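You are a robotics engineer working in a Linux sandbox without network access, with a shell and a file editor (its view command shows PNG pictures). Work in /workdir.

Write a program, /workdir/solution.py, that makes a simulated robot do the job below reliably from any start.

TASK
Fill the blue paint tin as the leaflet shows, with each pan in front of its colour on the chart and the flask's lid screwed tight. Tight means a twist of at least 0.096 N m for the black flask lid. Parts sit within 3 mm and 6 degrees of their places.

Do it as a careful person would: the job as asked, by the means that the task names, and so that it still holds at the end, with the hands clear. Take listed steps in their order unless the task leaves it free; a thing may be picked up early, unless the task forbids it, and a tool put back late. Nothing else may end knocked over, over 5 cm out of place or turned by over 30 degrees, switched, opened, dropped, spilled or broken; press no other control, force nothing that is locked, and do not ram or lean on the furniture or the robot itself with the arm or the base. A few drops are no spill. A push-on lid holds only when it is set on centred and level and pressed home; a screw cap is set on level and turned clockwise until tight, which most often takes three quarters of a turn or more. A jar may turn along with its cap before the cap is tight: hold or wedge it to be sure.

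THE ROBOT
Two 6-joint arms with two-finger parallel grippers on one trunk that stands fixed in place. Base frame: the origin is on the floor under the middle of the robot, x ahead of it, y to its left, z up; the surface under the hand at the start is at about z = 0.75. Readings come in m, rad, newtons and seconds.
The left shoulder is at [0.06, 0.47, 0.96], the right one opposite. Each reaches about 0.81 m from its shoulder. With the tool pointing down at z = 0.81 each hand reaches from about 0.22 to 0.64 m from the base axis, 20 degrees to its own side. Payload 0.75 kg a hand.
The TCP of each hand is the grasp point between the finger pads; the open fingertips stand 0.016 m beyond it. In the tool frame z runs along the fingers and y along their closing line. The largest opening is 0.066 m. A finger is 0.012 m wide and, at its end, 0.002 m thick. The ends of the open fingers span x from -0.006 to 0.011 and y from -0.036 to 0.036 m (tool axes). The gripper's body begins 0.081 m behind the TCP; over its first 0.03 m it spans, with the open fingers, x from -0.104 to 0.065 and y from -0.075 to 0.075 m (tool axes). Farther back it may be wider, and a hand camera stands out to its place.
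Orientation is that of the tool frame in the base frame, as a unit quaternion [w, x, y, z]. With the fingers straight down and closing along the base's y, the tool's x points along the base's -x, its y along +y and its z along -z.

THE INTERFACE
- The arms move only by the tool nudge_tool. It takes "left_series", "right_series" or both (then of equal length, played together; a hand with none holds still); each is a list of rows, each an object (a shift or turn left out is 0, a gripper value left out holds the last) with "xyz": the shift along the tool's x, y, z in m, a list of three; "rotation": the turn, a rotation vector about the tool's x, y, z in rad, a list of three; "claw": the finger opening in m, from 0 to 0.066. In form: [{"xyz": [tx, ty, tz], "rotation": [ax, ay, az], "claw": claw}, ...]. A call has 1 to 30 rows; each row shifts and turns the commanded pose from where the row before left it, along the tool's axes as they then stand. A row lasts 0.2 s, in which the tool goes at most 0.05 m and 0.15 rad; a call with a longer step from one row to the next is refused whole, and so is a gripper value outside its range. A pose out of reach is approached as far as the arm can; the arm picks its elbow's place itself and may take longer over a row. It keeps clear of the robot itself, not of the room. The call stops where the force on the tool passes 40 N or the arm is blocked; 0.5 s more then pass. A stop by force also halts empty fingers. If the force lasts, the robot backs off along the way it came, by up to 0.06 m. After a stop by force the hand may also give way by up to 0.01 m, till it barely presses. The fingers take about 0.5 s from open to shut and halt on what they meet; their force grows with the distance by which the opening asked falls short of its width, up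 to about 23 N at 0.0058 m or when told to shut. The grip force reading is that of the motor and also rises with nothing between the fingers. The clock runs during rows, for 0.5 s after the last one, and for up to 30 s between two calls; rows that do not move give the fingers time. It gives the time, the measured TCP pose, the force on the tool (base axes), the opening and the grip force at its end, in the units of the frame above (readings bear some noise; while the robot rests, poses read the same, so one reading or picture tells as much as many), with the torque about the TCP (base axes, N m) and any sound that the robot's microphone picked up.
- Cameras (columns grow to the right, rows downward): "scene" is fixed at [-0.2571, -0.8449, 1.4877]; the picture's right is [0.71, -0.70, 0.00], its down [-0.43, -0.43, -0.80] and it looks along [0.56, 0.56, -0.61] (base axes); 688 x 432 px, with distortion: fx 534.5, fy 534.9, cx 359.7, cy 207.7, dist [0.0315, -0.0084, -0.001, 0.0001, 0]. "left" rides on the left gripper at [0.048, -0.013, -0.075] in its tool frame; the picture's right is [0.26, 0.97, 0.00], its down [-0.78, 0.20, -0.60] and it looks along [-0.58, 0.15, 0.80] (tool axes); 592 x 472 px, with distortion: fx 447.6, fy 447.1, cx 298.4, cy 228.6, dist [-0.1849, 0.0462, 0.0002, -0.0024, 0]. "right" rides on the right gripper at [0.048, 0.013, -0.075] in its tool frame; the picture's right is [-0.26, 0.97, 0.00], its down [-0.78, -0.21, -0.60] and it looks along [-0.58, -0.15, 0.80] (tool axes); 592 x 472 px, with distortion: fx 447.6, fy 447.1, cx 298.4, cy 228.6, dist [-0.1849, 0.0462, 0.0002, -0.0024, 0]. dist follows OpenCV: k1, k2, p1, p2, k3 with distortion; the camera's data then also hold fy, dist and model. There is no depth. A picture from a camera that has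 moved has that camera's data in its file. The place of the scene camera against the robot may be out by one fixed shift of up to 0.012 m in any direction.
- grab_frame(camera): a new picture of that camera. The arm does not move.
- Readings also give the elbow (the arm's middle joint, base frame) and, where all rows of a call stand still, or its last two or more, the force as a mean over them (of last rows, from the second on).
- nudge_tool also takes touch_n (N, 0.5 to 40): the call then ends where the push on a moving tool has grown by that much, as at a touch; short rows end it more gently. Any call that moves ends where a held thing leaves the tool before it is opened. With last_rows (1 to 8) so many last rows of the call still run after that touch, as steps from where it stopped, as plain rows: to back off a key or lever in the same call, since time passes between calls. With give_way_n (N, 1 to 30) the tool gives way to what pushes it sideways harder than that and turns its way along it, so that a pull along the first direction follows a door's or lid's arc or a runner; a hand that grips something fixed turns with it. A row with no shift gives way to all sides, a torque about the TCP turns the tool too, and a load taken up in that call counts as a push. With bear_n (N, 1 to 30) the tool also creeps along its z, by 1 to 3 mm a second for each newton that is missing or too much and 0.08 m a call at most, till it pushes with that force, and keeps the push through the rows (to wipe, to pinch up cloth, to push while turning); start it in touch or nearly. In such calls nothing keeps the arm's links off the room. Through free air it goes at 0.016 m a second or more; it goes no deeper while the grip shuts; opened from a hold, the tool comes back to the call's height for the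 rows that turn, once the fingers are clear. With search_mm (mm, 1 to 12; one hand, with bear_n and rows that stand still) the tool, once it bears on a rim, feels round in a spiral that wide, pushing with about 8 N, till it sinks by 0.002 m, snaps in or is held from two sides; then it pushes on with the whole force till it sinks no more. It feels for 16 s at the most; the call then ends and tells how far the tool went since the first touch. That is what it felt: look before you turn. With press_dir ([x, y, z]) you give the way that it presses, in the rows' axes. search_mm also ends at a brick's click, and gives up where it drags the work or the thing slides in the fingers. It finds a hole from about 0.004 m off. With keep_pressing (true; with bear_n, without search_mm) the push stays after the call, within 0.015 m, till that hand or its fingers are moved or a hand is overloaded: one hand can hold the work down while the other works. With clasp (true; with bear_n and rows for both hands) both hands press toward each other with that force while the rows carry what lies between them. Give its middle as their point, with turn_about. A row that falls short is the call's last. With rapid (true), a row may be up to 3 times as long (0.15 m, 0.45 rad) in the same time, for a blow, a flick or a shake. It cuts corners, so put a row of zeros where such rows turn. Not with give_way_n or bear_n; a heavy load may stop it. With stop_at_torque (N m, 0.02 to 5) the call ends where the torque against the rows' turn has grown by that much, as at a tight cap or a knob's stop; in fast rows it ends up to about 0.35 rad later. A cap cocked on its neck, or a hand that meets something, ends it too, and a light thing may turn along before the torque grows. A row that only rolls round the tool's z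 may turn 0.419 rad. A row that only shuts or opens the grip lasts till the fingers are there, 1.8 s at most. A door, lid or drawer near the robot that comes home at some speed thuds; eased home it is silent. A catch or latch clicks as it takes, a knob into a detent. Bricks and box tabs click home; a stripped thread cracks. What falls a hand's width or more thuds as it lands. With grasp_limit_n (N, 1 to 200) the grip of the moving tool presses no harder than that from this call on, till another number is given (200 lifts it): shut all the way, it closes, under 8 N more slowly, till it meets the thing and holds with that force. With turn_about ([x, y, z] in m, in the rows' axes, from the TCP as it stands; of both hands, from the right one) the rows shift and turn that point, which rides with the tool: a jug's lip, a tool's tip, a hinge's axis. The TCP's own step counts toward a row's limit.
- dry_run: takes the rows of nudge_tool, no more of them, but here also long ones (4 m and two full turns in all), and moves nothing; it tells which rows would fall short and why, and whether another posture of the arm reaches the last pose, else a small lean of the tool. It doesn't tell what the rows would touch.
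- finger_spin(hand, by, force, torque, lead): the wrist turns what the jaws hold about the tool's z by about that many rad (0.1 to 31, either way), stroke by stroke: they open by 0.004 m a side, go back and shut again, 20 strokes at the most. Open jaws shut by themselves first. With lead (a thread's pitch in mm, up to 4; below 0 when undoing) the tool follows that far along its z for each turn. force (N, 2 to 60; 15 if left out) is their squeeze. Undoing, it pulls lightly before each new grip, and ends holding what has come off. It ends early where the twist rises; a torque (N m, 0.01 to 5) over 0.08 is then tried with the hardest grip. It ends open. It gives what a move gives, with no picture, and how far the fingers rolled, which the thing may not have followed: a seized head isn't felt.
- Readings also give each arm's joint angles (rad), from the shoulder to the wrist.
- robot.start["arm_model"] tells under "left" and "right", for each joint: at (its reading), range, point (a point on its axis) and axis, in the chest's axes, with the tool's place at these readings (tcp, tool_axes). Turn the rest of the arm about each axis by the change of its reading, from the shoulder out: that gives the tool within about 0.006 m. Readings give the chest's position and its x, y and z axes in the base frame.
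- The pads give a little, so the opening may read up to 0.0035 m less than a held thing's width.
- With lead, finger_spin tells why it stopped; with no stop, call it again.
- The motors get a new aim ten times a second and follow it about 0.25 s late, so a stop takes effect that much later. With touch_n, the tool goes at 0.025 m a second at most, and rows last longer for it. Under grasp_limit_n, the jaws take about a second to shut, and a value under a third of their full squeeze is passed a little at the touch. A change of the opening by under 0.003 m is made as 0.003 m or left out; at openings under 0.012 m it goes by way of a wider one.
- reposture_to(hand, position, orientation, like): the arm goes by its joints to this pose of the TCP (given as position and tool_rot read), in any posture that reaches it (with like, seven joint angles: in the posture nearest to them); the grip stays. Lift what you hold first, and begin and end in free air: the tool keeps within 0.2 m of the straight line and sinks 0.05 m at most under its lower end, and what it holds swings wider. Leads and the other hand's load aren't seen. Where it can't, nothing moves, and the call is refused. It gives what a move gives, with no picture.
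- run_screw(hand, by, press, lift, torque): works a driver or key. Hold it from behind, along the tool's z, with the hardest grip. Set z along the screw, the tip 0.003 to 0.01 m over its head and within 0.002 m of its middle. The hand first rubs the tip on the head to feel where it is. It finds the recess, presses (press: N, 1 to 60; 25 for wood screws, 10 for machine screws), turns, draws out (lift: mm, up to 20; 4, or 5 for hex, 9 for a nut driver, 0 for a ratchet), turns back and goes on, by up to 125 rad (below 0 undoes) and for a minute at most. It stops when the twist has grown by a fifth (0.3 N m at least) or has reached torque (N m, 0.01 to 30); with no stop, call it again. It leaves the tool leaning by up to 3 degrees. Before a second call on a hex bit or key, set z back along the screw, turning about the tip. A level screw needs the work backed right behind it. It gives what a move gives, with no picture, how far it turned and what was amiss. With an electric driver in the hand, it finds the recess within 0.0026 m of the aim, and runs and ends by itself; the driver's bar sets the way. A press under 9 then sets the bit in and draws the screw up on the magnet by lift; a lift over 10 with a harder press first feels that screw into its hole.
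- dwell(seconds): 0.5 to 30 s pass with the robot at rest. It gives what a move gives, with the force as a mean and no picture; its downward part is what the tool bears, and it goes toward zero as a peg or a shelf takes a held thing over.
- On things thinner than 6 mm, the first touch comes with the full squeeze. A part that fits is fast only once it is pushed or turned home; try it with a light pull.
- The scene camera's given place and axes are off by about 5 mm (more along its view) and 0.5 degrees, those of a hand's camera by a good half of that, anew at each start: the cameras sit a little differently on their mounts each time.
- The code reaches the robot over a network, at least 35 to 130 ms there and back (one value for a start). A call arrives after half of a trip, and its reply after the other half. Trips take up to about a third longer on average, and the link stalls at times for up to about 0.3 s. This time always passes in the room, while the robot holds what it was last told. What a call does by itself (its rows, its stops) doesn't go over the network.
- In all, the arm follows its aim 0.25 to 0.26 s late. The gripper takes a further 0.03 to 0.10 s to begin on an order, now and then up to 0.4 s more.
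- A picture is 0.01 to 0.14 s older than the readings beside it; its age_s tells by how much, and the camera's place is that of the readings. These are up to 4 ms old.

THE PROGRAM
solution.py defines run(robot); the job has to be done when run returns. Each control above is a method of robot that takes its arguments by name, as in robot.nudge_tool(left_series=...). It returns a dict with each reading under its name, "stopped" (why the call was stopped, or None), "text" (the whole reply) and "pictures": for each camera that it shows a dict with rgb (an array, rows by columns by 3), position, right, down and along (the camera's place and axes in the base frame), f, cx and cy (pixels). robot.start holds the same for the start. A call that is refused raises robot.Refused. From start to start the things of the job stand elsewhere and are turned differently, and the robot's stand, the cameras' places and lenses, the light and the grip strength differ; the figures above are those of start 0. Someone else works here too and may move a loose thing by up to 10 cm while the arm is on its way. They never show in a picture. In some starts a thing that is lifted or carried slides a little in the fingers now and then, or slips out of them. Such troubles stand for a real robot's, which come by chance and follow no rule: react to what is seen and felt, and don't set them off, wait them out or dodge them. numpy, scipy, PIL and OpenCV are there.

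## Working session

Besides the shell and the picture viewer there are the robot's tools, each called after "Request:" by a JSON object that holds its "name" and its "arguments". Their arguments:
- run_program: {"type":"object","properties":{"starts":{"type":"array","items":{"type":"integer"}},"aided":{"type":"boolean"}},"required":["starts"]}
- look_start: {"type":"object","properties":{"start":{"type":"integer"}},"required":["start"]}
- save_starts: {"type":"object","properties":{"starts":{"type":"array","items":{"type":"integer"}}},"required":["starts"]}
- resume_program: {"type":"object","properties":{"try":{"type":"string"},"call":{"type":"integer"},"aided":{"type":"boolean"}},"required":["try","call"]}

Start 0 reads:
t: 0.0
left_position: [0.2842, 0.0543, 1.0397]
left_tool_rot: [-0.005, 0.002, 1.0, 0.01]
left_ft_force: [1.4, -0.5, 0.7]
left_wrist_torque: [0.01, -0.02, 0.02]
left_finger_gap: 0.0659
left_grip_force: 0.1
left_joint angles: [1.077, 0.428, 0.0, 1.038, 0.0, 1.698, 1.072]
left_elbow: [0.1449, 0.3131, 1.2079]
right_position: [0.365, -0.2012, 1.0049]
right_tool_rot: [-0.009, -0.002, 1.0, -0.008]
right_ft_force: [0.9, -0.4, 1.0]
right_wrist_torque: [0.02, 0.0, 0.01]
right_finger_gap: 0.0659
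right_grip_force: 0.1
right_joint angles: [0.723, 0.187, 0.0, 1.517, 0.0, 1.463, 0.717]
right_elbow: [0.145, -0.3951, 1.244]
chest position: [-0.0001, -0.0001, 0.9598]
chest axes: [[1.0, -0.0002, 0.0], [0.0002, 1.0, 0.0], [0.0, 0.0, 1.0]]
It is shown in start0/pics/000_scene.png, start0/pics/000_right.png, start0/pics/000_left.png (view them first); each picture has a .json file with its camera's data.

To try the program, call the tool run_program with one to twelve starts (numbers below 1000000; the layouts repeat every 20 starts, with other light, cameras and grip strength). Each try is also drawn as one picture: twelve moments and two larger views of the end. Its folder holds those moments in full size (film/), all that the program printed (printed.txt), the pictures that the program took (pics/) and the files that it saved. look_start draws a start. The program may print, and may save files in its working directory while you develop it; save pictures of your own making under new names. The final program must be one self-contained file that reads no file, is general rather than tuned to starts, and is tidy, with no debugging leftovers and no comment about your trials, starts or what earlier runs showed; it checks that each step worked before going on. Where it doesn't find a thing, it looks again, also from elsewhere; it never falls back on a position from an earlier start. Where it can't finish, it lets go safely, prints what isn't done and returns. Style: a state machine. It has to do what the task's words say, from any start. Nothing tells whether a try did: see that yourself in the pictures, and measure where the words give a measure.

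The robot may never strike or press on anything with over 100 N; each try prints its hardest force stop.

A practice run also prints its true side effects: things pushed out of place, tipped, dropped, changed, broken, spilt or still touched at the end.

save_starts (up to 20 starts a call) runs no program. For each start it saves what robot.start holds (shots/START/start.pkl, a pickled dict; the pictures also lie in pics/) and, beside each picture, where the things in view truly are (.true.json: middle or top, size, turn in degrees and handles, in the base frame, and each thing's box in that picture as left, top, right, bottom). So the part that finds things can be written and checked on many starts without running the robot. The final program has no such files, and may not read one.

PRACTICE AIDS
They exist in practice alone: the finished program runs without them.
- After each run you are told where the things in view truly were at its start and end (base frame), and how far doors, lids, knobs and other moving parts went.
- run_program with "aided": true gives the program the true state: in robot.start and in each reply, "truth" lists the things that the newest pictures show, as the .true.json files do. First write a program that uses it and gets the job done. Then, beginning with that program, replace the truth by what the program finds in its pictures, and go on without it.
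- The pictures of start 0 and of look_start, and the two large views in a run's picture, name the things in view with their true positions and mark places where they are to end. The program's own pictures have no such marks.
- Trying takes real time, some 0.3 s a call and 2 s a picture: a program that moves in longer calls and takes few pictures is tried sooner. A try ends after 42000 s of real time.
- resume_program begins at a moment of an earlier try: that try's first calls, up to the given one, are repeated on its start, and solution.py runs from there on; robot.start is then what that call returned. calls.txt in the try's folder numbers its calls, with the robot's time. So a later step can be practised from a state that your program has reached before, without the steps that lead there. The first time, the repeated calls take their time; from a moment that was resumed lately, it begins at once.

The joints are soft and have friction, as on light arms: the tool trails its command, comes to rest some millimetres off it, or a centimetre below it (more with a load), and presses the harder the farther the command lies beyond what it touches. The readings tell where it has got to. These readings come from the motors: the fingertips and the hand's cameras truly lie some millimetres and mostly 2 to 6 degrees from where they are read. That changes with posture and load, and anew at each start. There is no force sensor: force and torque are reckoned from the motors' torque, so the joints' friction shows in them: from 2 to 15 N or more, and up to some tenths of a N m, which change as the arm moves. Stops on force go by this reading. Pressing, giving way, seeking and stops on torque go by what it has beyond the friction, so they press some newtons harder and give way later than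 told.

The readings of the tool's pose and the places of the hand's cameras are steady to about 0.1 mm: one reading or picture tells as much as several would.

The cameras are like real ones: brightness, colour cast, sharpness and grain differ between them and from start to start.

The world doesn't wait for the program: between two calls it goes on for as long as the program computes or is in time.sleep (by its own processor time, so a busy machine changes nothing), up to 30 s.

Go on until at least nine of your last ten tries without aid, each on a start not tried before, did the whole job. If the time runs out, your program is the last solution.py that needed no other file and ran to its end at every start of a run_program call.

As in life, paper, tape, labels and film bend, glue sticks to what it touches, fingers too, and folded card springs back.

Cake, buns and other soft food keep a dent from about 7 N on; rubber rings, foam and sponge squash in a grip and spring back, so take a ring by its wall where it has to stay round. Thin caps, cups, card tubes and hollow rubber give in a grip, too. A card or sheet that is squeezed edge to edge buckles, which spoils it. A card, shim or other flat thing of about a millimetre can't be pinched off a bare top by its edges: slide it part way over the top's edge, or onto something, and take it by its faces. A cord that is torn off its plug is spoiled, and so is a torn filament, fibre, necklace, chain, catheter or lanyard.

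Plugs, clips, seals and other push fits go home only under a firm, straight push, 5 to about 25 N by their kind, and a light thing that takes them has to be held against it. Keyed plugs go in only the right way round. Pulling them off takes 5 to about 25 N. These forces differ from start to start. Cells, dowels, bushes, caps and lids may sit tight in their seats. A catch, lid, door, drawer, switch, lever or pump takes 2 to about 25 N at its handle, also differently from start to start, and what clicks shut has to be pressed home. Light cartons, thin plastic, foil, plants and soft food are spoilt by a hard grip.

```bash
cd /workdir; ls -laR . | head -60; cat start0/pics/*.json
```

```text
.:
total 16
drwxr-xr-x  4 agent agent 4096 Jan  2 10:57 .
drwxr-xr-x 22 root  root  4096 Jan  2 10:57 ..
drwxr-xr-x  2 agent agent 4096 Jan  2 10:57 pics
drwxr-xr-x  3 agent agent 4096 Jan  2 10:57 start0

./pics:
total 8
drwxr-xr-x 2 agent agent 4096 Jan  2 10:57 .
drwxr-xr-x 4 agent agent 4096 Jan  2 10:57 ..

./start0:
total 12
drwxr-xr-x 3 agent agent 4096 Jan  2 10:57 .
drwxr-xr-x 4 agent agent 4096 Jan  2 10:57 ..
drwxr-xr-x 2 agent agent 4096 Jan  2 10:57 pics

./start0/pics:
total 1200
drwxr-xr-x 2 agent agent   4096 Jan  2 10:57 .
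drwxr-xr-x 3 agent agent   4096 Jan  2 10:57 ..
-rw-r--r-- 1 agent agent    275 Jan  1  1970 000_left.json
-rw-r--r-- 1 agent agent 356298 Jan  1  1970 000_left.png
-rw-r--r-- 1 agent agent    277 Jan  1  1970 000_right.json
-rw-r--r-- 1 agent agent 406794 Jan  1  1970 000_right.png
-rw-r--r-- 1 agent agent    278 Jan  1  1970 000_scene.json
-rw-r--r-- 1 agent agent 439595 Jan  1  1970 000_scene.png
{"position": [0.2366, 0.0392, 1.1144], "right": [-0.2522, 0.9674, 0.0228], "down": [0.7821, 0.19, 0.5936], "along": [0.5699, 0.1675, -0.8045], "f": 447.6, "cx": 298.4, "cy": 228.6, "fy": 447.1, "dist": [-0.1849, 0.0462, 0.0002, -0.0024, 0], "model": "radial", "age_s": 0.049}{"position": [0.3176, -0.1873, 1.0806], "right": [0.2522, 0.9675, -0.018], "down": [0.7863, -0.194, 0.5865], "along": [0.564, -0.1621, -0.8097], "f": 447.6, "cx": 298.4, "cy": 228.6, "fy": 447.1, "dist": [-0.1849, 0.0462, 0.0002, -0.0024, 0], "model": "radial", "age_s": 0.053}{"position": [-0.2571, -0.8449, 1.4877], "right": [0.7101, -0.7041, 0.0], "down": [-0.4267, -0.4304, -0.7954], "along": [0.5601, 0.5648, -0.6061], "f": 534.5, "cx": 359.7, "cy": 207.7, "fy": 534.9, "dist": [0.0315, -0.0084, -0.001, 0.0001, 0], "model": "radial", "age_s": 0.028}
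```

View /workdir/start0/pics/000_scene.png

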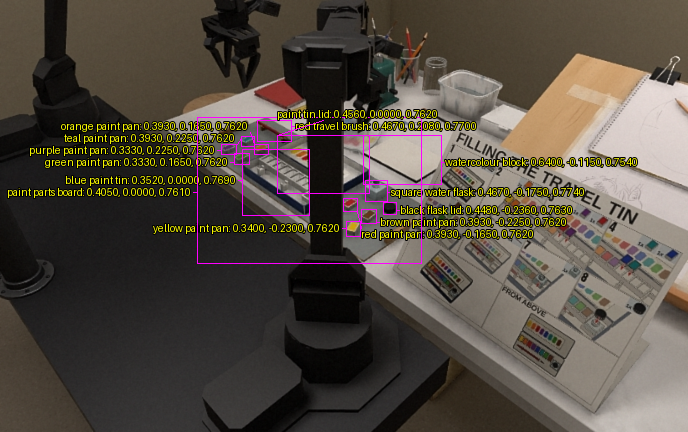

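View /workdir/start0/pics/000_right.png

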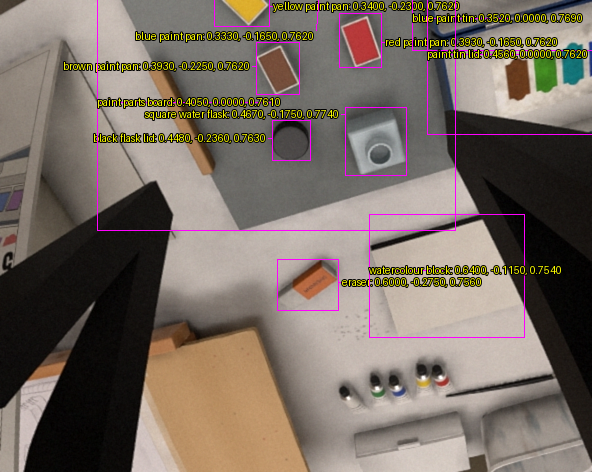

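View /workdir/start0/pics/000_left.png

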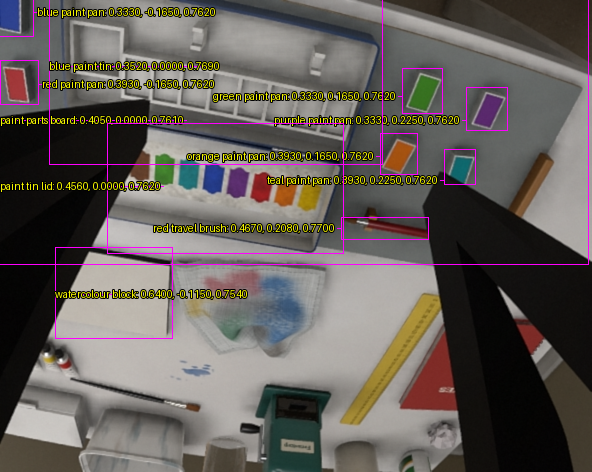

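Request:
{"name": "save_starts", "arguments": {"starts": [0,1,2,3,4,5,6,7,8,9,10,11,12,13,14,15,16,17,18,19]}}

```text
shots/0: start.pkl, pics/000_scene.true.json, pics/000_right.true.json, pics/000_left.true.json
shots/1: start.pkl, pics/000_scene.true.json, pics/000_right.true.json, pics/000_left.true.json
shots/2: start.pkl, pics/000_scene.true.json, pics/000_right.true.json, pics/000_left.true.json
shots/3: start.pkl, pics/000_scene.true.json, pics/000_right.true.json, pics/000_left.true.json
shots/4: start.pkl, pics/000_scene.true.json, pics/000_right.true.json, pics/000_left.true.json
shots/5: start.pkl, pics/000_scene.true.json, pics/000_right.true.json, pics/000_left.true.json
shots/6: start.pkl, pics/000_scene.true.json, pics/000_right.true.json, pics/000_left.true.json
shots/7: start.pkl, pics/000_scene.true.json, pics/000_right.true.json, pics/000_left.true.json
shots/8: start.pkl, pics/000_scene.true.json, pics/000_right.true.json, pics/000_left.true.json
shots/9: start.pkl, pics/000_scene.true.json, pics/000_right.true.json, pics/000_left.true.json
shots/10: start.pkl, pics/000_scene.true.json, pics/000_right.true.json, pics/000_left.true.json
shots/11: start.pkl, pics/000_scene.true.json, pics/000_right.true.json, pics/000_left.true.json
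shots/12: start.pkl, pics/000_scene.true.json, pics/000_right.true.json, pics/000_left.true.json
shots/13: start.pkl, pics/000_scene.true.json, pics/000_right.true.json, pics/000_left.true.json
shots/14: start.pkl, pics/000_scene.true.json, pics/000_right.true.json, pics/000_left.true.json
shots/15: start.pkl, pics/000_scene.true.json, pics/000_right.true.json, pics/000_left.true.json
shots/16: start.pkl, pics/000_scene.true.json, pics/000_right.true.json, pics/000_left.true.json
shots/17: start.pkl, pics/000_scene.true.json, pics/000_right.true.json, pics/000_left.true.json
shots/18: start.pkl, pics/000_scene.true.json, pics/000_right.true.json, pics/000_left.true.json
shots/19: start.pkl, pics/000_scene.true.json, pics/000_right.true.json, pics/000_left.true.json
```

```bash
cd /workdir; ls -R shots | head -40; cat shots/0/pics/*true.json | head -300; nproc; free -g; python3 -c "import cv2,scipy,numpy,sys;print(cv2.__version__,scipy.__version__,numpy.__version__,sys.version)"; pip list 2>/dev/null
```

```text
shots:
0
1
10
11
12
13
14
15
16
17
18
19
2
3
4
5
6
7
8
9

shots/0:
pics
start.pkl

shots/0/pics:
000_left.json
000_left.png
000_left.true.json
000_right.json
000_right.png
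000_right.true.json
000_scene.json
000_scene.png
000_scene.true.json

shots/1:
pics
start.pkl
{"time_s": 0.0, "things": [{"name": "yellow paint pan", "centre": [0.34, -0.23, 0.762], "size": [0.019, 0.03, 0.013], "yaw": -65.0, "tilt": 0, "foot_top_z": [0.756, 0.769]}, {"name": "orange paint pan", "centre": [0.393, 0.165, 0.762], "size": [0.019, 0.03, 0.013], "yaw": -97.0, "tilt": 0, "foot_top_z": [0.756, 0.769], "box": [380, 133, 417, 174]}, {"name": "red paint pan", "centre": [0.393, -0.165, 0.762], "size": [0.019, 0.03, 0.013], "yaw": -87.0, "tilt": 0, "foot_top_z": [0.756, 0.769], "box": [0, 60, 38, 104]}, {"name": "purple paint pan", "centre": [0.333, 0.225, 0.762], "size": [0.019, 0.03, 0.013], "yaw": -90.0, "tilt": 0, "foot_top_z": [0.756, 0.769], "box": [466, 87, 507, 130]}, {"name": "blue paint pan", "centre": [0.333, -0.165, 0.762], "size": [0.019, 0.03, 0.013], "yaw": -94.0, "tilt": 0, "foot_top_z": [0.756, 0.769], "box": [-7, -15, 33, 36]}, {"name": "teal paint pan", "centre": [0.393, 0.225, 0.762], "size": [0.019, 0.03, 0.013], "yaw": -82.0, "tilt": 0, "foot_top_z": [0.756, 0.769], "box": [444, 149, 475, 184]}, {"name": "green paint pan", "centre": [0.333, 0.165, 0.762], "size": [0.019, 0.03, 0.013], "yaw": -92.0, "tilt": 0, "foot_top_z": [0.756, 0.769], "box": [402, 68, 442, 113]}, {"name": "brown paint pan", "centre": [0.393, -0.225, 0.762], "size": [0.019, 0.03, 0.013], "yaw": -84.0, "tilt": 0, "foot_top_z": [0.756, 0.769]}, {"name": "red travel brush", "centre": [0.467, 0.208, 0.77], "size": [0.009, 0.009, 0.15], "yaw": -33.0, "tilt": 90, "foot_top_z": [0.766, 0.775], "box": [341, 217, 428, 239]}, {"name": "square water flask", "centre": [0.467, -0.175, 0.774], "size": [0.036, 0.036, 0.037], "yaw": -90.0, "tilt": 0, "foot_top_z": [0.756, 0.793]}, {"name":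 "black flask lid", "centre": [0.448, -0.236, 0.763], "size": [0.028, 0.028, 0.014], "yaw": -95.0, "tilt": 0, "foot_top_z": [0.756, 0.769]}, {"name": "blue paint tin", "centre": [0.352, 0.0, 0.769], "size": [0.234, 0.102, 0.026], "yaw": -90.0, "tilt": 0, "foot_top_z": [0.756, 0.782], "box": [49, -32, 382, 164]}, {"name": "paint parts board", "centre": [0.405, 0.0, 0.761], "size": [0.62, 0.226, 0.022], "yaw": -90.0, "tilt": 0, "foot_top_z": [0.75, 0.772], "box": [-23, -18, 588, 264]}, {"name": "paint tin lid", "centre": [0.456, 0.0, 0.762], "handles": [[0.506, 0.0, 0.778]], "moves": "turns", "axis": [0.0, 1.0, 0.0], "pivot": [0.404, 0.0, 0.781], "now": 180.0, "shut_open": [0.0, 180.0], "box": [107, 123, 343, 253]}, {"name": "eraser", "centre": [0.6, -0.275, 0.756], "size": [0.062, 0.022, 0.012], "yaw": -65.0, "tilt": 0, "foot_top_z": [0.75, 0.762]}, {"name": "watercolour block", "centre": [0.64, -0.115, 0.754], "size": [0.18, 0.126, 0.009], "yaw": -90.0, "tilt": 0, "foot_top_z": [0.75, 0.759], "box": [55, 247, 172, 338]}]}{"time_s": 0.0, "things": [{"name": "yellow paint pan", "centre": [0.34, -0.23, 0.762], "size": [0.019, 0.03, 0.013], "yaw": -65.0, "tilt": 0, "foot_top_z": [0.756, 0.769], "box": [214, -31, 269, 26]}, {"name": "orange paint pan", "centre": [0.393, 0.165, 0.762], "size": [0.019, 0.03, 0.013], "yaw": -97.0, "tilt": 0, "foot_top_z": [0.756, 0.769]}, {"name": "red paint pan", "centre": [0.393, -0.165, 0.762], "size": [0.019, 0.03, 0.013], "yaw": -87.0, "tilt": 0, "foot_top_z": [0.756, 0.769], "box": [339, 13, 381, 67]}, {"name": "purple paint pan", "centre": [0.333, 0.225, 0.762], "size": [0.019, 0.03, 0.013], "yaw": -90.0, "tilt": 0, "foot_top_z": [0.756, 0.769]}, {"name": "blue paint pan", "centre": [0.333, -0.165, 0.762], "size": [0.019, 0.03, 0.013], "yaw":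 -94.0, "tilt": 0, "foot_top_z": [0.756, 0.769], "box": [320, -37, 354, -19]}, {"name": "teal paint pan", "centre": [0.393, 0.225, 0.762], "size": [0.019, 0.03, 0.013], "yaw": -82.0, "tilt": 0, "foot_top_z": [0.756, 0.769]}, {"name": "green paint pan", "centre": [0.333, 0.165, 0.762], "size": [0.019, 0.03, 0.013], "yaw": -92.0, "tilt": 0, "foot_top_z": [0.756, 0.769]}, {"name": "brown paint pan", "centre": [0.393, -0.225, 0.762], "size": [0.019, 0.03, 0.013], "yaw": -84.0, "tilt": 0, "foot_top_z": [0.756, 0.769], "box": [256, 42, 299, 94]}, {"name": "red travel brush", "centre": [0.467, 0.208, 0.77], "size": [0.009, 0.009, 0.15], "yaw": -33.0, "tilt": 90, "foot_top_z": [0.766, 0.775]}, {"name": "square water flask", "centre": [0.467, -0.175, 0.774], "size": [0.036, 0.036, 0.037], "yaw": -90.0, "tilt": 0, "foot_top_z": [0.756, 0.793], "box": [345, 107, 406, 175]}, {"name": "black flask lid", "centre": [0.448, -0.236, 0.763], "size": [0.028, 0.028, 0.014], "yaw": -95.0, "tilt": 0, "foot_top_z": [0.756, 0.769], "box": [272, 120, 310, 160]}, {"name": "blue paint tin", "centre": [0.352, 0.0, 0.769], "size": [0.234, 0.102, 0.026], "yaw": -90.0, "tilt": 0, "foot_top_z": [0.756, 0.782], "box": [412, -33, 607, 50]}, {"name": "paint parts board", "centre": [0.405, 0.0, 0.761], "size": [0.62, 0.226, 0.022], "yaw": -90.0, "tilt": 0, "foot_top_z": [0.75, 0.772], "box": [97, -31, 455, 230]}, {"name": "paint tin lid", "centre": [0.456, 0.0, 0.762], "handles": [[0.506, 0.0, 0.778]], "moves": "turns", "axis": [0.0, 1.0, 0.0], "pivot": [0.404, 0.0, 0.781], "now": 180.0, "shut_open": [0.0, 180.0], "box": [427, -24, 614, 134]}, {"name": "eraser", "centre": [0.6, -0.275, 0.756], "size": [0.062, 0.022, 0.012], "yaw": -65.0, "tilt": 0, "foot_top_z": [0.75, 0.762], "box": [277, 259, 338, 310]},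 {"name": "watercolour block", "centre": [0.64, -0.115, 0.754], "size": [0.18, 0.126, 0.009], "yaw": -90.0, "tilt": 0, "foot_top_z": [0.75, 0.759], "box": [369, 214, 524, 337]}]}{"time_s": 0.0, "things": [{"name": "yellow paint pan", "centre": [0.34, -0.23, 0.762], "size": [0.019, 0.03, 0.013], "yaw": -65.0, "tilt": 0, "foot_top_z": [0.756, 0.769], "box": [346, 221, 360, 236]}, {"name": "orange paint pan", "centre": [0.393, 0.165, 0.762], "size": [0.019, 0.03, 0.013], "yaw": -97.0, "tilt": 0, "foot_top_z": [0.756, 0.769], "box": [254, 144, 268, 154]}, {"name": "red paint pan", "centre": [0.393, -0.165, 0.762], "size": [0.019, 0.03, 0.013], "yaw": -87.0, "tilt": 0, "foot_top_z": [0.756, 0.769], "box": [343, 198, 357, 211]}, {"name": "purple paint pan", "centre": [0.333, 0.225, 0.762], "size": [0.019, 0.03, 0.013], "yaw": -90.0, "tilt": 0, "foot_top_z": [0.756, 0.769], "box": [221, 144, 236, 154]}, {"name": "blue paint pan", "centre": [0.333, -0.165, 0.762], "size": [0.019, 0.03, 0.013], "yaw": -94.0, "tilt": 0, "foot_top_z": [0.756, 0.769]}, {"name": "teal paint pan", "centre": [0.393, 0.225, 0.762], "size": [0.019, 0.03, 0.013], "yaw": -82.0, "tilt": 0, "foot_top_z": [0.756, 0.769], "box": [241, 136, 254, 146]}, {"name": "green paint pan", "centre": [0.333, 0.165, 0.762], "size": [0.019, 0.03, 0.013], "yaw": -92.0, "tilt": 0, "foot_top_z": [0.756, 0.769], "box": [234, 153, 249, 164]}, {"name": "brown paint pan", "centre": [0.393, -0.225, 0.762], "size": [0.019, 0.03, 0.013], "yaw": -84.0, "tilt": 0, "foot_top_z": [0.756, 0.769], "box": [361, 209, 376, 223]}, {"name": "red travel brush", "centre": [0.467, 0.208, 0.77], "size": [0.009, 0.009, 0.15], "yaw": -33.0, "tilt": 90, "foot_top_z": [0.766, 0.775], "box": [257, 120, 291, 141]}, {"name": "square water flask", "centre":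 [0.467, -0.175, 0.774], "size": [0.036, 0.036, 0.037], "yaw": -90.0, "tilt": 0, "foot_top_z": [0.756, 0.793], "box": [365, 180, 387, 201]}, {"name": "black flask lid", "centre": [0.448, -0.236, 0.763], "size": [0.028, 0.028, 0.014], "yaw": -95.0, "tilt": 0, "foot_top_z": [0.756, 0.769], "box": [383, 202, 396, 214]}, {"name": "blue paint tin", "centre": [0.352, 0.0, 0.769], "size": [0.234, 0.102, 0.026], "yaw": -90.0, "tilt": 0, "foot_top_z": [0.756, 0.782], "box": [242, 149, 309, 215]}, {"name": "paint parts board", "centre": [0.405, 0.0, 0.761], "size": [0.62, 0.226, 0.022], "yaw": -90.0, "tilt": 0, "foot_top_z": [0.75, 0.772], "box": [197, 117, 421, 263]}, {"name": "paint tin lid", "centre": [0.456, 0.0, 0.762], "handles": [[0.506, 0.0, 0.778]], "moves": "turns", "axis": [0.0, 1.0, 0.0], "pivot": [0.404, 0.0, 0.781], "now": 180.0, "shut_open": [0.0, 180.0], "box": [277, 135, 369, 193]}, {"name": "eraser", "centre": [0.6, -0.275, 0.756], "size": [0.062, 0.022, 0.012], "yaw": -65.0, "tilt": 0, "foot_top_z": [0.75, 0.762]}, {"name": "watercolour block", "centre": [0.64, -0.115, 0.754], "size": [0.18, 0.126, 0.009], "yaw": -90.0, "tilt": 0, "foot_top_z": [0.75, 0.759], "box": [363, 135, 441, 184]}]}2
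               total        used        free      shared  buff/cache   available
Mem:               3           0           3           0           0           3
Swap:              0           0           0
4.12.0 1.16.1 2.3.5 3.13.15 (main, Aug  5 2026, 12:25:43) [GCC 15.3.0]
```

```bash
cd /workdir; cat > /tmp/a.py <<'E'
import json,pickle,numpy as np,cv2
for s in range(20):
    t=json.load(open(f'shots/{s}/pics/000_scene.true.json'))
    print('---',s)
    for th in t['things']:
        print('  ',th['name'],th['centre'],th.get('size'),th.get('yaw'),th.get('tilt'),th.get('foot_top_z'), th.get('pivot',''))
E
python3 /tmp/a.py | head -120
python3 -c "
import pickle
d=pickle.load(open('shots/0/start.pkl','rb'))
for k,v in d.items():
    if k=='pictures':
        for c,p in v.items(): print(c,{a:(b if a!='rgb' else b.shape) for a,b in p.items()})
    else: print(k,repr(v))
"
```

```text
--- 0
   yellow paint pan [0.34, -0.23, 0.762] [0.019, 0.03, 0.013] -65.0 0 [0.756, 0.769] 
   orange paint pan [0.393, 0.165, 0.762] [0.019, 0.03, 0.013] -97.0 0 [0.756, 0.769] 
   red paint pan [0.393, -0.165, 0.762] [0.019, 0.03, 0.013] -87.0 0 [0.756, 0.769] 
   purple paint pan [0.333, 0.225, 0.762] [0.019, 0.03, 0.013] -90.0 0 [0.756, 0.769] 
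   blue paint pan [0.333, -0.165, 0.762] [0.019, 0.03, 0.013] -94.0 0 [0.756, 0.769] 
   teal paint pan [0.393, 0.225, 0.762] [0.019, 0.03, 0.013] -82.0 0 [0.756, 0.769] 
   green paint pan [0.333, 0.165, 0.762] [0.019, 0.03, 0.013] -92.0 0 [0.756, 0.769] 
   brown paint pan [0.393, -0.225, 0.762] [0.019, 0.03, 0.013] -84.0 0 [0.756, 0.769] 
   red travel brush [0.467, 0.208, 0.77] [0.009, 0.009, 0.15] -33.0 90 [0.766, 0.775] 
   square water flask [0.467, -0.175, 0.774] [0.036, 0.036, 0.037] -90.0 0 [0.756, 0.793] 
   black flask lid [0.448, -0.236, 0.763] [0.028, 0.028, 0.014] -95.0 0 [0.756, 0.769] 
   blue paint tin [0.352, 0.0, 0.769] [0.234, 0.102, 0.026] -90.0 0 [0.756, 0.782] 
   paint parts board [0.405, 0.0, 0.761] [0.62, 0.226, 0.022] -90.0 0 [0.75, 0.772] 
   paint tin lid [0.456, 0.0, 0.762] None None None None [0.404, 0.0, 0.781]
   eraser [0.6, -0.275, 0.756] [0.062, 0.022, 0.012] -65.0 0 [0.75, 0.762] 
   watercolour block [0.64, -0.115, 0.754] [0.18, 0.126, 0.009] -90.0 0 [0.75, 0.759] 
--- 1
   yellow paint pan [0.233, -0.275, 0.762] [0.019, 0.03, 0.013] -85.0 0 [0.756, 0.769] 
   orange paint pan [0.293, 0.115, 0.762] [0.019, 0.03, 0.013] -97.0 0 [0.756, 0.769] 
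   red paint pan [0.293, -0.215, 0.762] [0.019, 0.03, 0.013] -87.0 0 [0.756, 0.769] 
   purple paint pan [0.233, 0.175, 0.762] [0.019, 0.03, 0.013] -90.0 0 [0.756, 0.769] 
   blue paint pan [0.233, -0.215, 0.762] [0.019, 0.03, 0.013] -94.0 0 [0.756, 0.769] 
   teal paint pan [0.312, 0.188, 0.762] [0.019, 0.03, 0.013] -56.0 0 [0.756, 0.769] 
   green paint pan [0.233, 0.115, 0.762] [0.019, 0.03, 0.013] -92.0 0 [0.756, 0.769] 
   brown paint pan [0.293, -0.275, 0.762] [0.019, 0.03, 0.013] -84.0 0 [0.756, 0.769] 
   red travel brush [0.367, 0.158, 0.77] [0.009, 0.009, 0.15] -34.0 90 [0.766, 0.775] 
   square water flask [0.367, -0.225, 0.774] [0.036, 0.036, 0.037] -90.0 0 [0.756, 0.793] 
   black flask lid [0.385, -0.292, 0.763] [0.028, 0.028, 0.014] -76.0 0 [0.756, 0.769] 
   paint tin lid [0.356, -0.05, 0.762] None None None None [0.304, -0.05, 0.781]
   paint parts board [0.305, -0.05, 0.761] [0.62, 0.226, 0.022] -90.0 0 [0.75, 0.772] 
   blue paint tin [0.252, -0.05, 0.769] [0.234, 0.102, 0.026] -90.0 0 [0.756, 0.782] 
   paint rag [0.533, 0.022, 0.759] None None None None 
   eraser [0.5, -0.325, 0.756] [0.062, 0.022, 0.012] -65.0 0 [0.75, 0.762] 
--- 2
   yellow paint pan [0.383, -0.175, 0.762] [0.019, 0.03, 0.013] -85.0 0 [0.756, 0.769] 
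   orange paint pan [0.443, 0.215, 0.762] [0.019, 0.03, 0.013] -97.0 0 [0.756, 0.769] 
   red paint pan [0.443, -0.115, 0.762] [0.019, 0.03, 0.013] -87.0 0 [0.756, 0.769] 
   purple paint pan [0.383, 0.275, 0.762] [0.019, 0.03, 0.013] -90.0 0 [0.756, 0.769] 
   blue paint pan [0.383, -0.115, 0.762] [0.019, 0.03, 0.013] -94.0 0 [0.756, 0.769] 
   teal paint pan [0.443, 0.275, 0.762] [0.019, 0.03, 0.013] -82.0 0 [0.756, 0.769] 
   green paint pan [0.368, 0.197, 0.762] [0.019, 0.03, 0.013] 58.0 0 [0.756, 0.769] 
   brown paint pan [0.443, -0.175, 0.762] [0.019, 0.03, 0.013] -84.0 0 [0.756, 0.769] 
   red travel brush [0.517, 0.258, 0.77] [0.009, 0.009, 0.15] -32.0 90 [0.766, 0.775] 
   square water flask [0.517, -0.125, 0.774] [0.036, 0.036, 0.037] -90.0 0 [0.756, 0.793] 
   black flask lid [0.517, -0.195, 0.763] [0.028, 0.028, 0.014] -90.0 0 [0.756, 0.769] 
   blue paint tin [0.402, 0.05, 0.769] [0.234, 0.102, 0.026] -90.0 0 [0.756, 0.782] 
   paint parts board [0.455, 0.05, 0.761] [0.62, 0.226, 0.022] -90.0 0 [0.75, 0.772] 
   paint tin lid [0.506, 0.05, 0.762] None None None None [0.454, 0.05, 0.781]
   paint rag [0.683, 0.122, 0.759] None None None None 
--- 3
   yellow paint pan [0.246, -0.222, 0.762] [0.019, 0.03, 0.013] 172.0 0 [0.756, 0.769] 
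   orange paint pan [0.293, 0.165, 0.762] [0.019, 0.03, 0.013] -97.0 0 [0.756, 0.769] 
   red paint pan [0.293, -0.165, 0.762] [0.019, 0.03, 0.013] -87.0 0 [0.756, 0.769] 
   purple paint pan [0.233, 0.225, 0.762] [0.019, 0.03, 0.013] -90.0 0 [0.756, 0.769] 
   blue paint pan [0.233, -0.165, 0.762] [0.019, 0.03, 0.013] -94.0 0 [0.756, 0.769] 
   teal paint pan [0.293, 0.225, 0.762] [0.019, 0.03, 0.013] -82.0 0 [0.756, 0.769] 
   green paint pan [0.233, 0.165, 0.762] [0.019, 0.03, 0.013] -92.0 0 [0.756, 0.769] 
   brown paint pan [0.293, -0.225, 0.762] [0.019, 0.03, 0.013] -84.0 0 [0.756, 0.769] 
   red travel brush [0.367, 0.208, 0.77] [0.009, 0.009, 0.15] -33.0 90 [0.766, 0.775] 
   square water flask [0.367, -0.175, 0.774] [0.036, 0.036, 0.037] -90.0 0 [0.756, 0.793] 
   black flask lid [0.377, -0.247, 0.763] [0.028, 0.028, 0.014] -177.0 0 [0.756, 0.769] 
   paint tin lid [0.356, 0.0, 0.762] None None None None [0.304, 0.0, 0.781]
   blue paint tin [0.252, 0.0, 0.769] [0.234, 0.102, 0.026] -90.0 0 [0.756, 0.782] 
   paint parts board [0.305, 0.0, 0.761] [0.62, 0.226, 0.022] -90.0 0 [0.75, 0.772] 
   paint rag [0.533, 0.072, 0.759] None None None None 
   eraser [0.5, -0.275, 0.756] [0.062, 0.022, 0.012] -65.0 0 [0.75, 0.762] 
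--- 4
   yellow paint pan [0.418, -0.126, 0.762] [0.019, 0.03, 0.013] -2.0 0 [0.756, 0.769] 
   orange paint pan [0.493, 0.265, 0.762] [0.019, 0.03, 0.013] -97.0 0 [0.756, 0.769] 
   red paint pan [0.493, -0.065, 0.762] [0.019, 0.03, 0.013] -87.0 0 [0.756, 0.769] 
   purple paint pan [0.416, 0.34, 0.762] [0.019, 0.03, 0.013] 86.0 0 [0.756, 0.769] 
   blue paint pan [0.433, -0.065, 0.762] [0.019, 0.03, 0.013] -94.0 0 [0.756, 0.769] 
   teal paint pan [0.48, 0.337, 0.762] [0.019, 0.03, 0.013] -147.0 0 [0.756, 0.769] 
   green paint pan [0.433, 0.265, 0.762] [0.019, 0.03, 0.013] -92.0 0 [0.756, 0.769] 
   brown paint pan [0.493, -0.125, 0.762] [0.019, 0.03, 0.013] -84.0 0 [0.756, 0.769] 
   red travel brush [0.567, 0.308, 0.77] [0.009, 0.009, 0.15] -31.0 90 [0.766, 0.775] 
   square water flask [0.567, -0.075, 0.774] [0.036, 0.036, 0.037] -90.0 0 [0.756, 0.793] 
   black flask lid [0.553, -0.156, 0.763] [0.028, 0.028, 0.014] 125.0 0 [0.756, 0.769] 
   blue paint tin [0.452, 0.1, 0.769] [0.234, 0.102, 0.026] -90.0 0 [0.756, 0.782] 
   paint parts board [0.505, 0.1, 0.761] [0.62, 0.226, 0.022] -90.0 0 [0.75, 0.772] 
   paint tin lid [0.556, 0.1, 0.762] None None None None [0.504, 0.1, 0.781]
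   paint tin leaflet [0.55, -0.456, 0.883] [0.42, 0.193, 0.265] -95.0 0 [0.75, 1.015] 
--- 5
   yellow paint pan [0.414, -0.124, 0.762] [0.019, 0.03, 0.013] 0.0 0 [0.756, 0.769] 
   orange paint pan [0.493, 0.265, 0.762] [0.019, 0.03, 0.013] -97.0 0 [0.756, 0.769] 
   red paint pan [0.493, -0.065, 0.762] [0.019, 0.03, 0.013] -87.0 0 [0.756, 0.769] 
   purple paint pan [0.433, 0.325, 0.762] [0.019, 0.03, 0.013] -90.0 0 [0.756, 0.769] 
   blue paint pan [0.433, -0.065, 0.762] [0.019, 0.03, 0.013] -94.0 0 [0.756, 0.769] 
   teal paint pan [0.493, 0.325, 0.762] [0.019, 0.03, 0.013] -82.0 0 [0.756, 0.769] 
   green paint pan [0.42, 0.279, 0.762] [0.019, 0.03, 0.013] -136.0 0 [0.756, 0.769] 
   brown paint pan [0.493, -0.125, 0.762] [0.019, 0.03, 0.013] -84.0 0 [0.756, 0.769] 
   red travel brush [0.567, 0.308, 0.77] [0.009, 0.009, 0.15] -31.0 90 [0.766, 0.775] 
   square water flask [0.554, -0.063, 0.774] [0.036, 0.036, 0.037] 89.0 0 [0.756, 0.793] 
   black flask lid [0.567, -0.145, 0.763] [0.028, 0.028, 0.014] -90.0 0 [0.756, 0.769] 
   blue paint tin [0.452, 0.1, 0.769] [0.234, 0.102, 0.026] -90.0 0 [0.756, 0.782] 
   paint parts board [0.505, 0.1, 0.761] [0.62, 0.226, 0.022] -90.0 0 [0.75, 0.772] 
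   paint tin lid [0.556, 0.1, 0.762] None None None None [0.504, 0.1, 0.781]
   paint tin leaflet [0.526, -0.477, 0.883] [0.42, 0.193, 0.265] -95.0 0 [0.75, 1.015] 
   eraser [0.7, -0.175, 0.756] [0.062, 0.022, 0.012] -65.0 0 [0.75, 0.762] 
--- 6
   yellow paint pan [0.233, -0.075, 0.762] [0.019, 0.03, 0.013] -85.0 0 [0.756, 0.769] 
   orange paint pan [0.293, 0.315, 0.762] [0.019, 0.03, 0.013] -97.0 0 [0.756, 0.769] 
   red paint pan [0.309, -0.008, 0.762] [0.019, 0.03, 0.013] 20.0 0 [0.756, 0.769] 
   purple paint pan [0.252, 0.359, 0.762] [0.019, 0.03, 0.013] -176.0 0 [0.756, 0.769] 
   blue paint pan [0.233, -0.015, 0.762] [0.019, 0.03, 0.013] -94.0 0 [0.756, 0.769] 
   teal paint pan [0.293, 0.375, 0.762] [0.019, 0.03, 0.013] -82.0 0 [0.756, 0.769] 
   green paint pan [0.233, 0.315, 0.762] [0.019, 0.03, 0.013] -92.0 0 [0.756, 0.769] 
   brown paint pan [0.308, -0.093, 0.762] [0.019, 0.03, 0.013] 153.0 0 [0.756, 0.769] 
   red travel brush [0.367, 0.358, 0.77] [0.009, 0.009, 0.15] -34.0 90 [0.766, 0.775] 
   square water flask [0.367, -0.025, 0.774] [0.036, 0.036, 0.037] -90.0 0 [0.756, 0.793] 
   black flask lid [0.367, -0.095, 0.763] [0.028, 0.028, 0.014] -90.0 0 [0.756, 0.769] 
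   eraser [0.5, -0.125, 0.756] [0.062, 0.022, 0.012] -65.0 0 [0.75, 0.762] 
   paint tin lid [0.356, 0.15, 0.762] None None None None [0.304, 0.15, 0.781]
   watercolour block [0.54, 0.035, 0.754] [0.18, 0.126, 0.009] -90.0 0 [0.75, 0.759] 
   paint parts board [0.305, 0.15, 0.761] [0.62, 0.226, 0.022] -90.0 0 [0.75, 0.772] 
   blue paint tin [0.252, 0.15, 0.769] [0.234, 0.102, 0.026] -90.0 0 [0.756, 0.782] 
--- 7
   yellow paint pan [0.336, -0.141, 0.762] [0.019, 0.03, 0.013] 139.0 0 [0.756, 0.769] 
   orange paint pan [0.393, 0.265, 0.762] [0.019, 0.03, 0.013] -97.0 0 [0.756, 0.769] 
stopped None
text 't: 0.0\nleft_position: [0.2842, 0.0543, 1.0397]\nleft_tool_rot: [-0.005, 0.002, 1.0, 0.01]\nleft_ft_force: [1.4, -0.5, 0.7]\nleft_wrist_torque: [0.01, -0.02, 0.02]\nleft_finger_gap: 0.0659\nleft_grip_force: 0.1\nleft_joint angles: [1.077, 0.428, 0.0, 1.038, 0.0, 1.698, 1.072]\nleft_elbow: [0.1449, 0.3131, 1.2079]\nright_position: [0.365, -0.2012, 1.0049]\nright_tool_rot: [-0.009, -0.002, 1.0, -0.008]\nright_ft_force: [0.9, -0.4, 1.0]\nright_wrist_torque: [0.02, 0.0, 0.01]\nright_finger_gap: 0.0659\nright_grip_force: 0.1\nright_joint angles: [0.723, 0.187, 0.0, 1.517, 0.0, 1.463, 0.717]\nright_elbow: [0.145, -0.3951, 1.244]\nchest position: [-0.0001, -0.0001, 0.9598]\nchest axes: [[1.0, -0.0002, 0.0], [0.0002, 1.0, 0.0], [0.0, 0.0, 1.0]]'
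t 0.0
left_position [0.2842, 0.0543, 1.0397]
left_tool_rot [-0.005, 0.002, 1.0, 0.01]
left_ft_force [1.4, -0.5, 0.7]
left_wrist_torque [0.01, -0.02, 0.02]
left_finger_gap 0.0659
left_grip_force 0.1
left_joint angles [1.077, 0.428, 0.0, 1.038, 0.0, 1.698, 1.072]
left_elbow [0.1449, 0.3131, 1.2079]
right_position [0.365, -0.2012, 1.0049]
right_tool_rot [-0.009, -0.002, 1.0, -0.008]
right_ft_force [0.9, -0.4, 1.0]
right_wrist_torque [0.02, 0.0, 0.01]
right_finger_gap 0.0659
right_grip_force 0.1
right_joint angles [0.723, 0.187, 0.0, 1.517, 0.0, 1.463, 0.717]
right_elbow [0.145, -0.3951, 1.244]
chest position [-0.0001, -0.0001, 0.9598]
chest axes [[1.0, -0.0002, 0.0], [0.0002, 1.0, 0.0], [0.0, 0.0, 1.0]]
scene {'position': array([-0.2571, -0.8449,  1.4877]), 'right': array([ 0.7101, -0.7041,  0.    ]), 'down': array([-0.4267, -0.4304, -0.7954]), 'along': array([ 0.5601,  0.5648, -0.6061]), 'f': 534.5, 'cx': 359.7, 'cy': 207.7, 'fy': 534.9, 'dist': array([ 0.0315, -0.0084, -0.001 ,  0.0001,  0.    ]), 'model': 'radial', 'age_s': 0.028, 'rgb': (432, 688, 3)}
right {'position': array([ 0.3176, -0.1873,  1.0806]), 'right': array([ 0.2522,  0.9675, -0.018 ]), 'down': array([ 0.7863, -0.194 ,  0.5865]), 'along': array([ 0.564 , -0.1621, -0.8097]), 'f': 447.6, 'cx': 298.4, 'cy': 228.6, 'fy': 447.1, 'dist': array([-0.1849,  0.0462,  0.0002, -0.0024,  0.    ]), 'model': 'radial', 'age_s': 0.053, 'rgb': (472, 592, 3)}
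left {'position': array([0.2366, 0.0392, 1.1144]), 'right': array([-0.2522,  0.9674,  0.0228]), 'down': array([0.7821, 0.19  , 0.5936]), 'along': array([ 0.5699,  0.1675, -0.8045]), 'f': 447.6, 'cx': 298.4, 'cy': 228.6, 'fy': 447.1, 'dist': array([-0.1849,  0.0462,  0.0002, -0.0024,  0.    ]), 'model': 'radial', 'age_s': 0.049, 'rgb': (472, 592, 3)}
arm_model {'left': {'at': [1.07617, 0.42708, 0.0, 1.03934, 0.00035, 1.69821, 1.07163], 'range': [[-3.05433, 3.05433], [-1.81514, 1.22173], [0.0, 0.0], [0.03491, 3.10669], [-3.05433, 3.05433], [-1.8326, 2.19911], [-3.05433, 3.05433]], 'point': [[0.06, 0.47, -0.0481], [0.06, 0.47, 0.0], [0.06, 0.47, 0.0], [0.1447, 0.3129, 0.2484], [0.2392, 0.1379, 0.2692], [0.2864, 0.0503, 0.2796], [0.2852, 0.0524, 0.1749]], 'axis': [[0.0, 0.0, -1.0], [0.8801, 0.4748, 0.0], [0.0, 0.0, 0.0], [0.8801, 0.4748, 0.0], [-0.4722, 0.8753, -0.1042], [0.8801, 0.4747, -0.0004], [0.0113, -0.0201, 0.9997]], 'slides': [False, False, False, False, False, False, False], 'tcp': [0.2842, 0.0543, 0.0799], 'tool_axes': [[-0.9999, 0.0037, 0.0106], [0.0039, 0.9998, 0.0201], [-0.0105, 0.0201, -0.9997]]}, 'right': {'at': [0.72204, 0.18605, 0.0, 1.51599, 0.00052, 1.46328, 0.71716], 'range': [[-3.05433, 3.05433], [-1.81514, 1.22173], [0.0, 0.0], [0.03491, 3.10669], [-3.05433, 3.05433], [-1.8326, 2.19911], [-3.05433, 3.05433]], 'point': [[0.06, -0.47, -0.048], [0.06, -0.47, 0.0], [0.06, -0.47, 0.0], [0.1456, -0.3946, 0.2838], [0.2944, -0.2636, 0.2576], [0.3688, -0.1981, 0.2445], [0.3668, -0.1997, 0.1398]], 'axis': [[0.0, 0.0, 1.0], [-0.661, 0.7504, 0.0], [0.0, 0.0, 0.0], [-0.661, 0.7504, 0.0], [0.744, 0.6553, -0.131], [-0.6609, 0.7505, 0.0005], [-0.0183, -0.0154, -0.9997]], 'slides': [False, False, False, False, False, False, False], 'tcp': [0.3652, -0.2011, 0.0448], 'tool_axes':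 [[-0.9998, -0.004, 0.0175], [-0.0042, 0.9999, -0.0153], [-0.0175, -0.0154, -0.9997]]}}Traceback (most recent call last):
  File "/tmp/a.py", line 6, in <module>
    print('  ',th['name'],th['centre'],th.get('size'),th.get('yaw'),th.get('tilt'),th.get('foot_top_z'), th.get('pivot',''))
    ~~~~~^^^^^^^^^^^^^^^^^^^^^^^^^^^^^^^^^^^^^^^^^^^^^^^^^^^^^^^^^^^^^^^^^^^^^^^^^^^^^^^^^^^^^^^^^^^^^^^^^^^^^^^^^^^^^^^^^^^
BrokenPipeError: [Errno 32] Broken pipe
```

```bash
cd /workdir; mkdir -p v; python3 -c "
import cv2,numpy as np
ims=[cv2.imread(f'shots/{s}/pics/000_scene.png') for s in range(20)]
print([i.shape for i in ims])
for k in range(0,20,6):
    sub=[cv2.resize(i,(688,432)) for i in ims[k:k+6]]
    while len(sub)<6: sub.append(np.zeros_like(sub[0]))
    cv2.imwrite(f'v/sc{k}.png',np.vstack([np.hstack(sub[i:i+2]) for i in (0,2,4)]))
im=ims[0]
cv2.imwrite('v/leaf0.png',cv2.resize(im[110:420,390:670],None,fx=4,fy=4,interpolation=cv2.INTER_CUBIC))
"
```

```text
[(432, 688, 3), (432, 688, 3), (432, 688, 3), (432, 688, 3), (432, 688, 3), (432, 688, 3), (432, 688, 3), (432, 688, 3), (432, 688, 3), (432, 688, 3), (432, 688, 3), (432, 688, 3), (432, 688, 3), (432, 688, 3), (432, 688, 3), (432, 688, 3), (432, 688, 3), (432, 688, 3), (432, 688, 3), (432, 688, 3)]
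```

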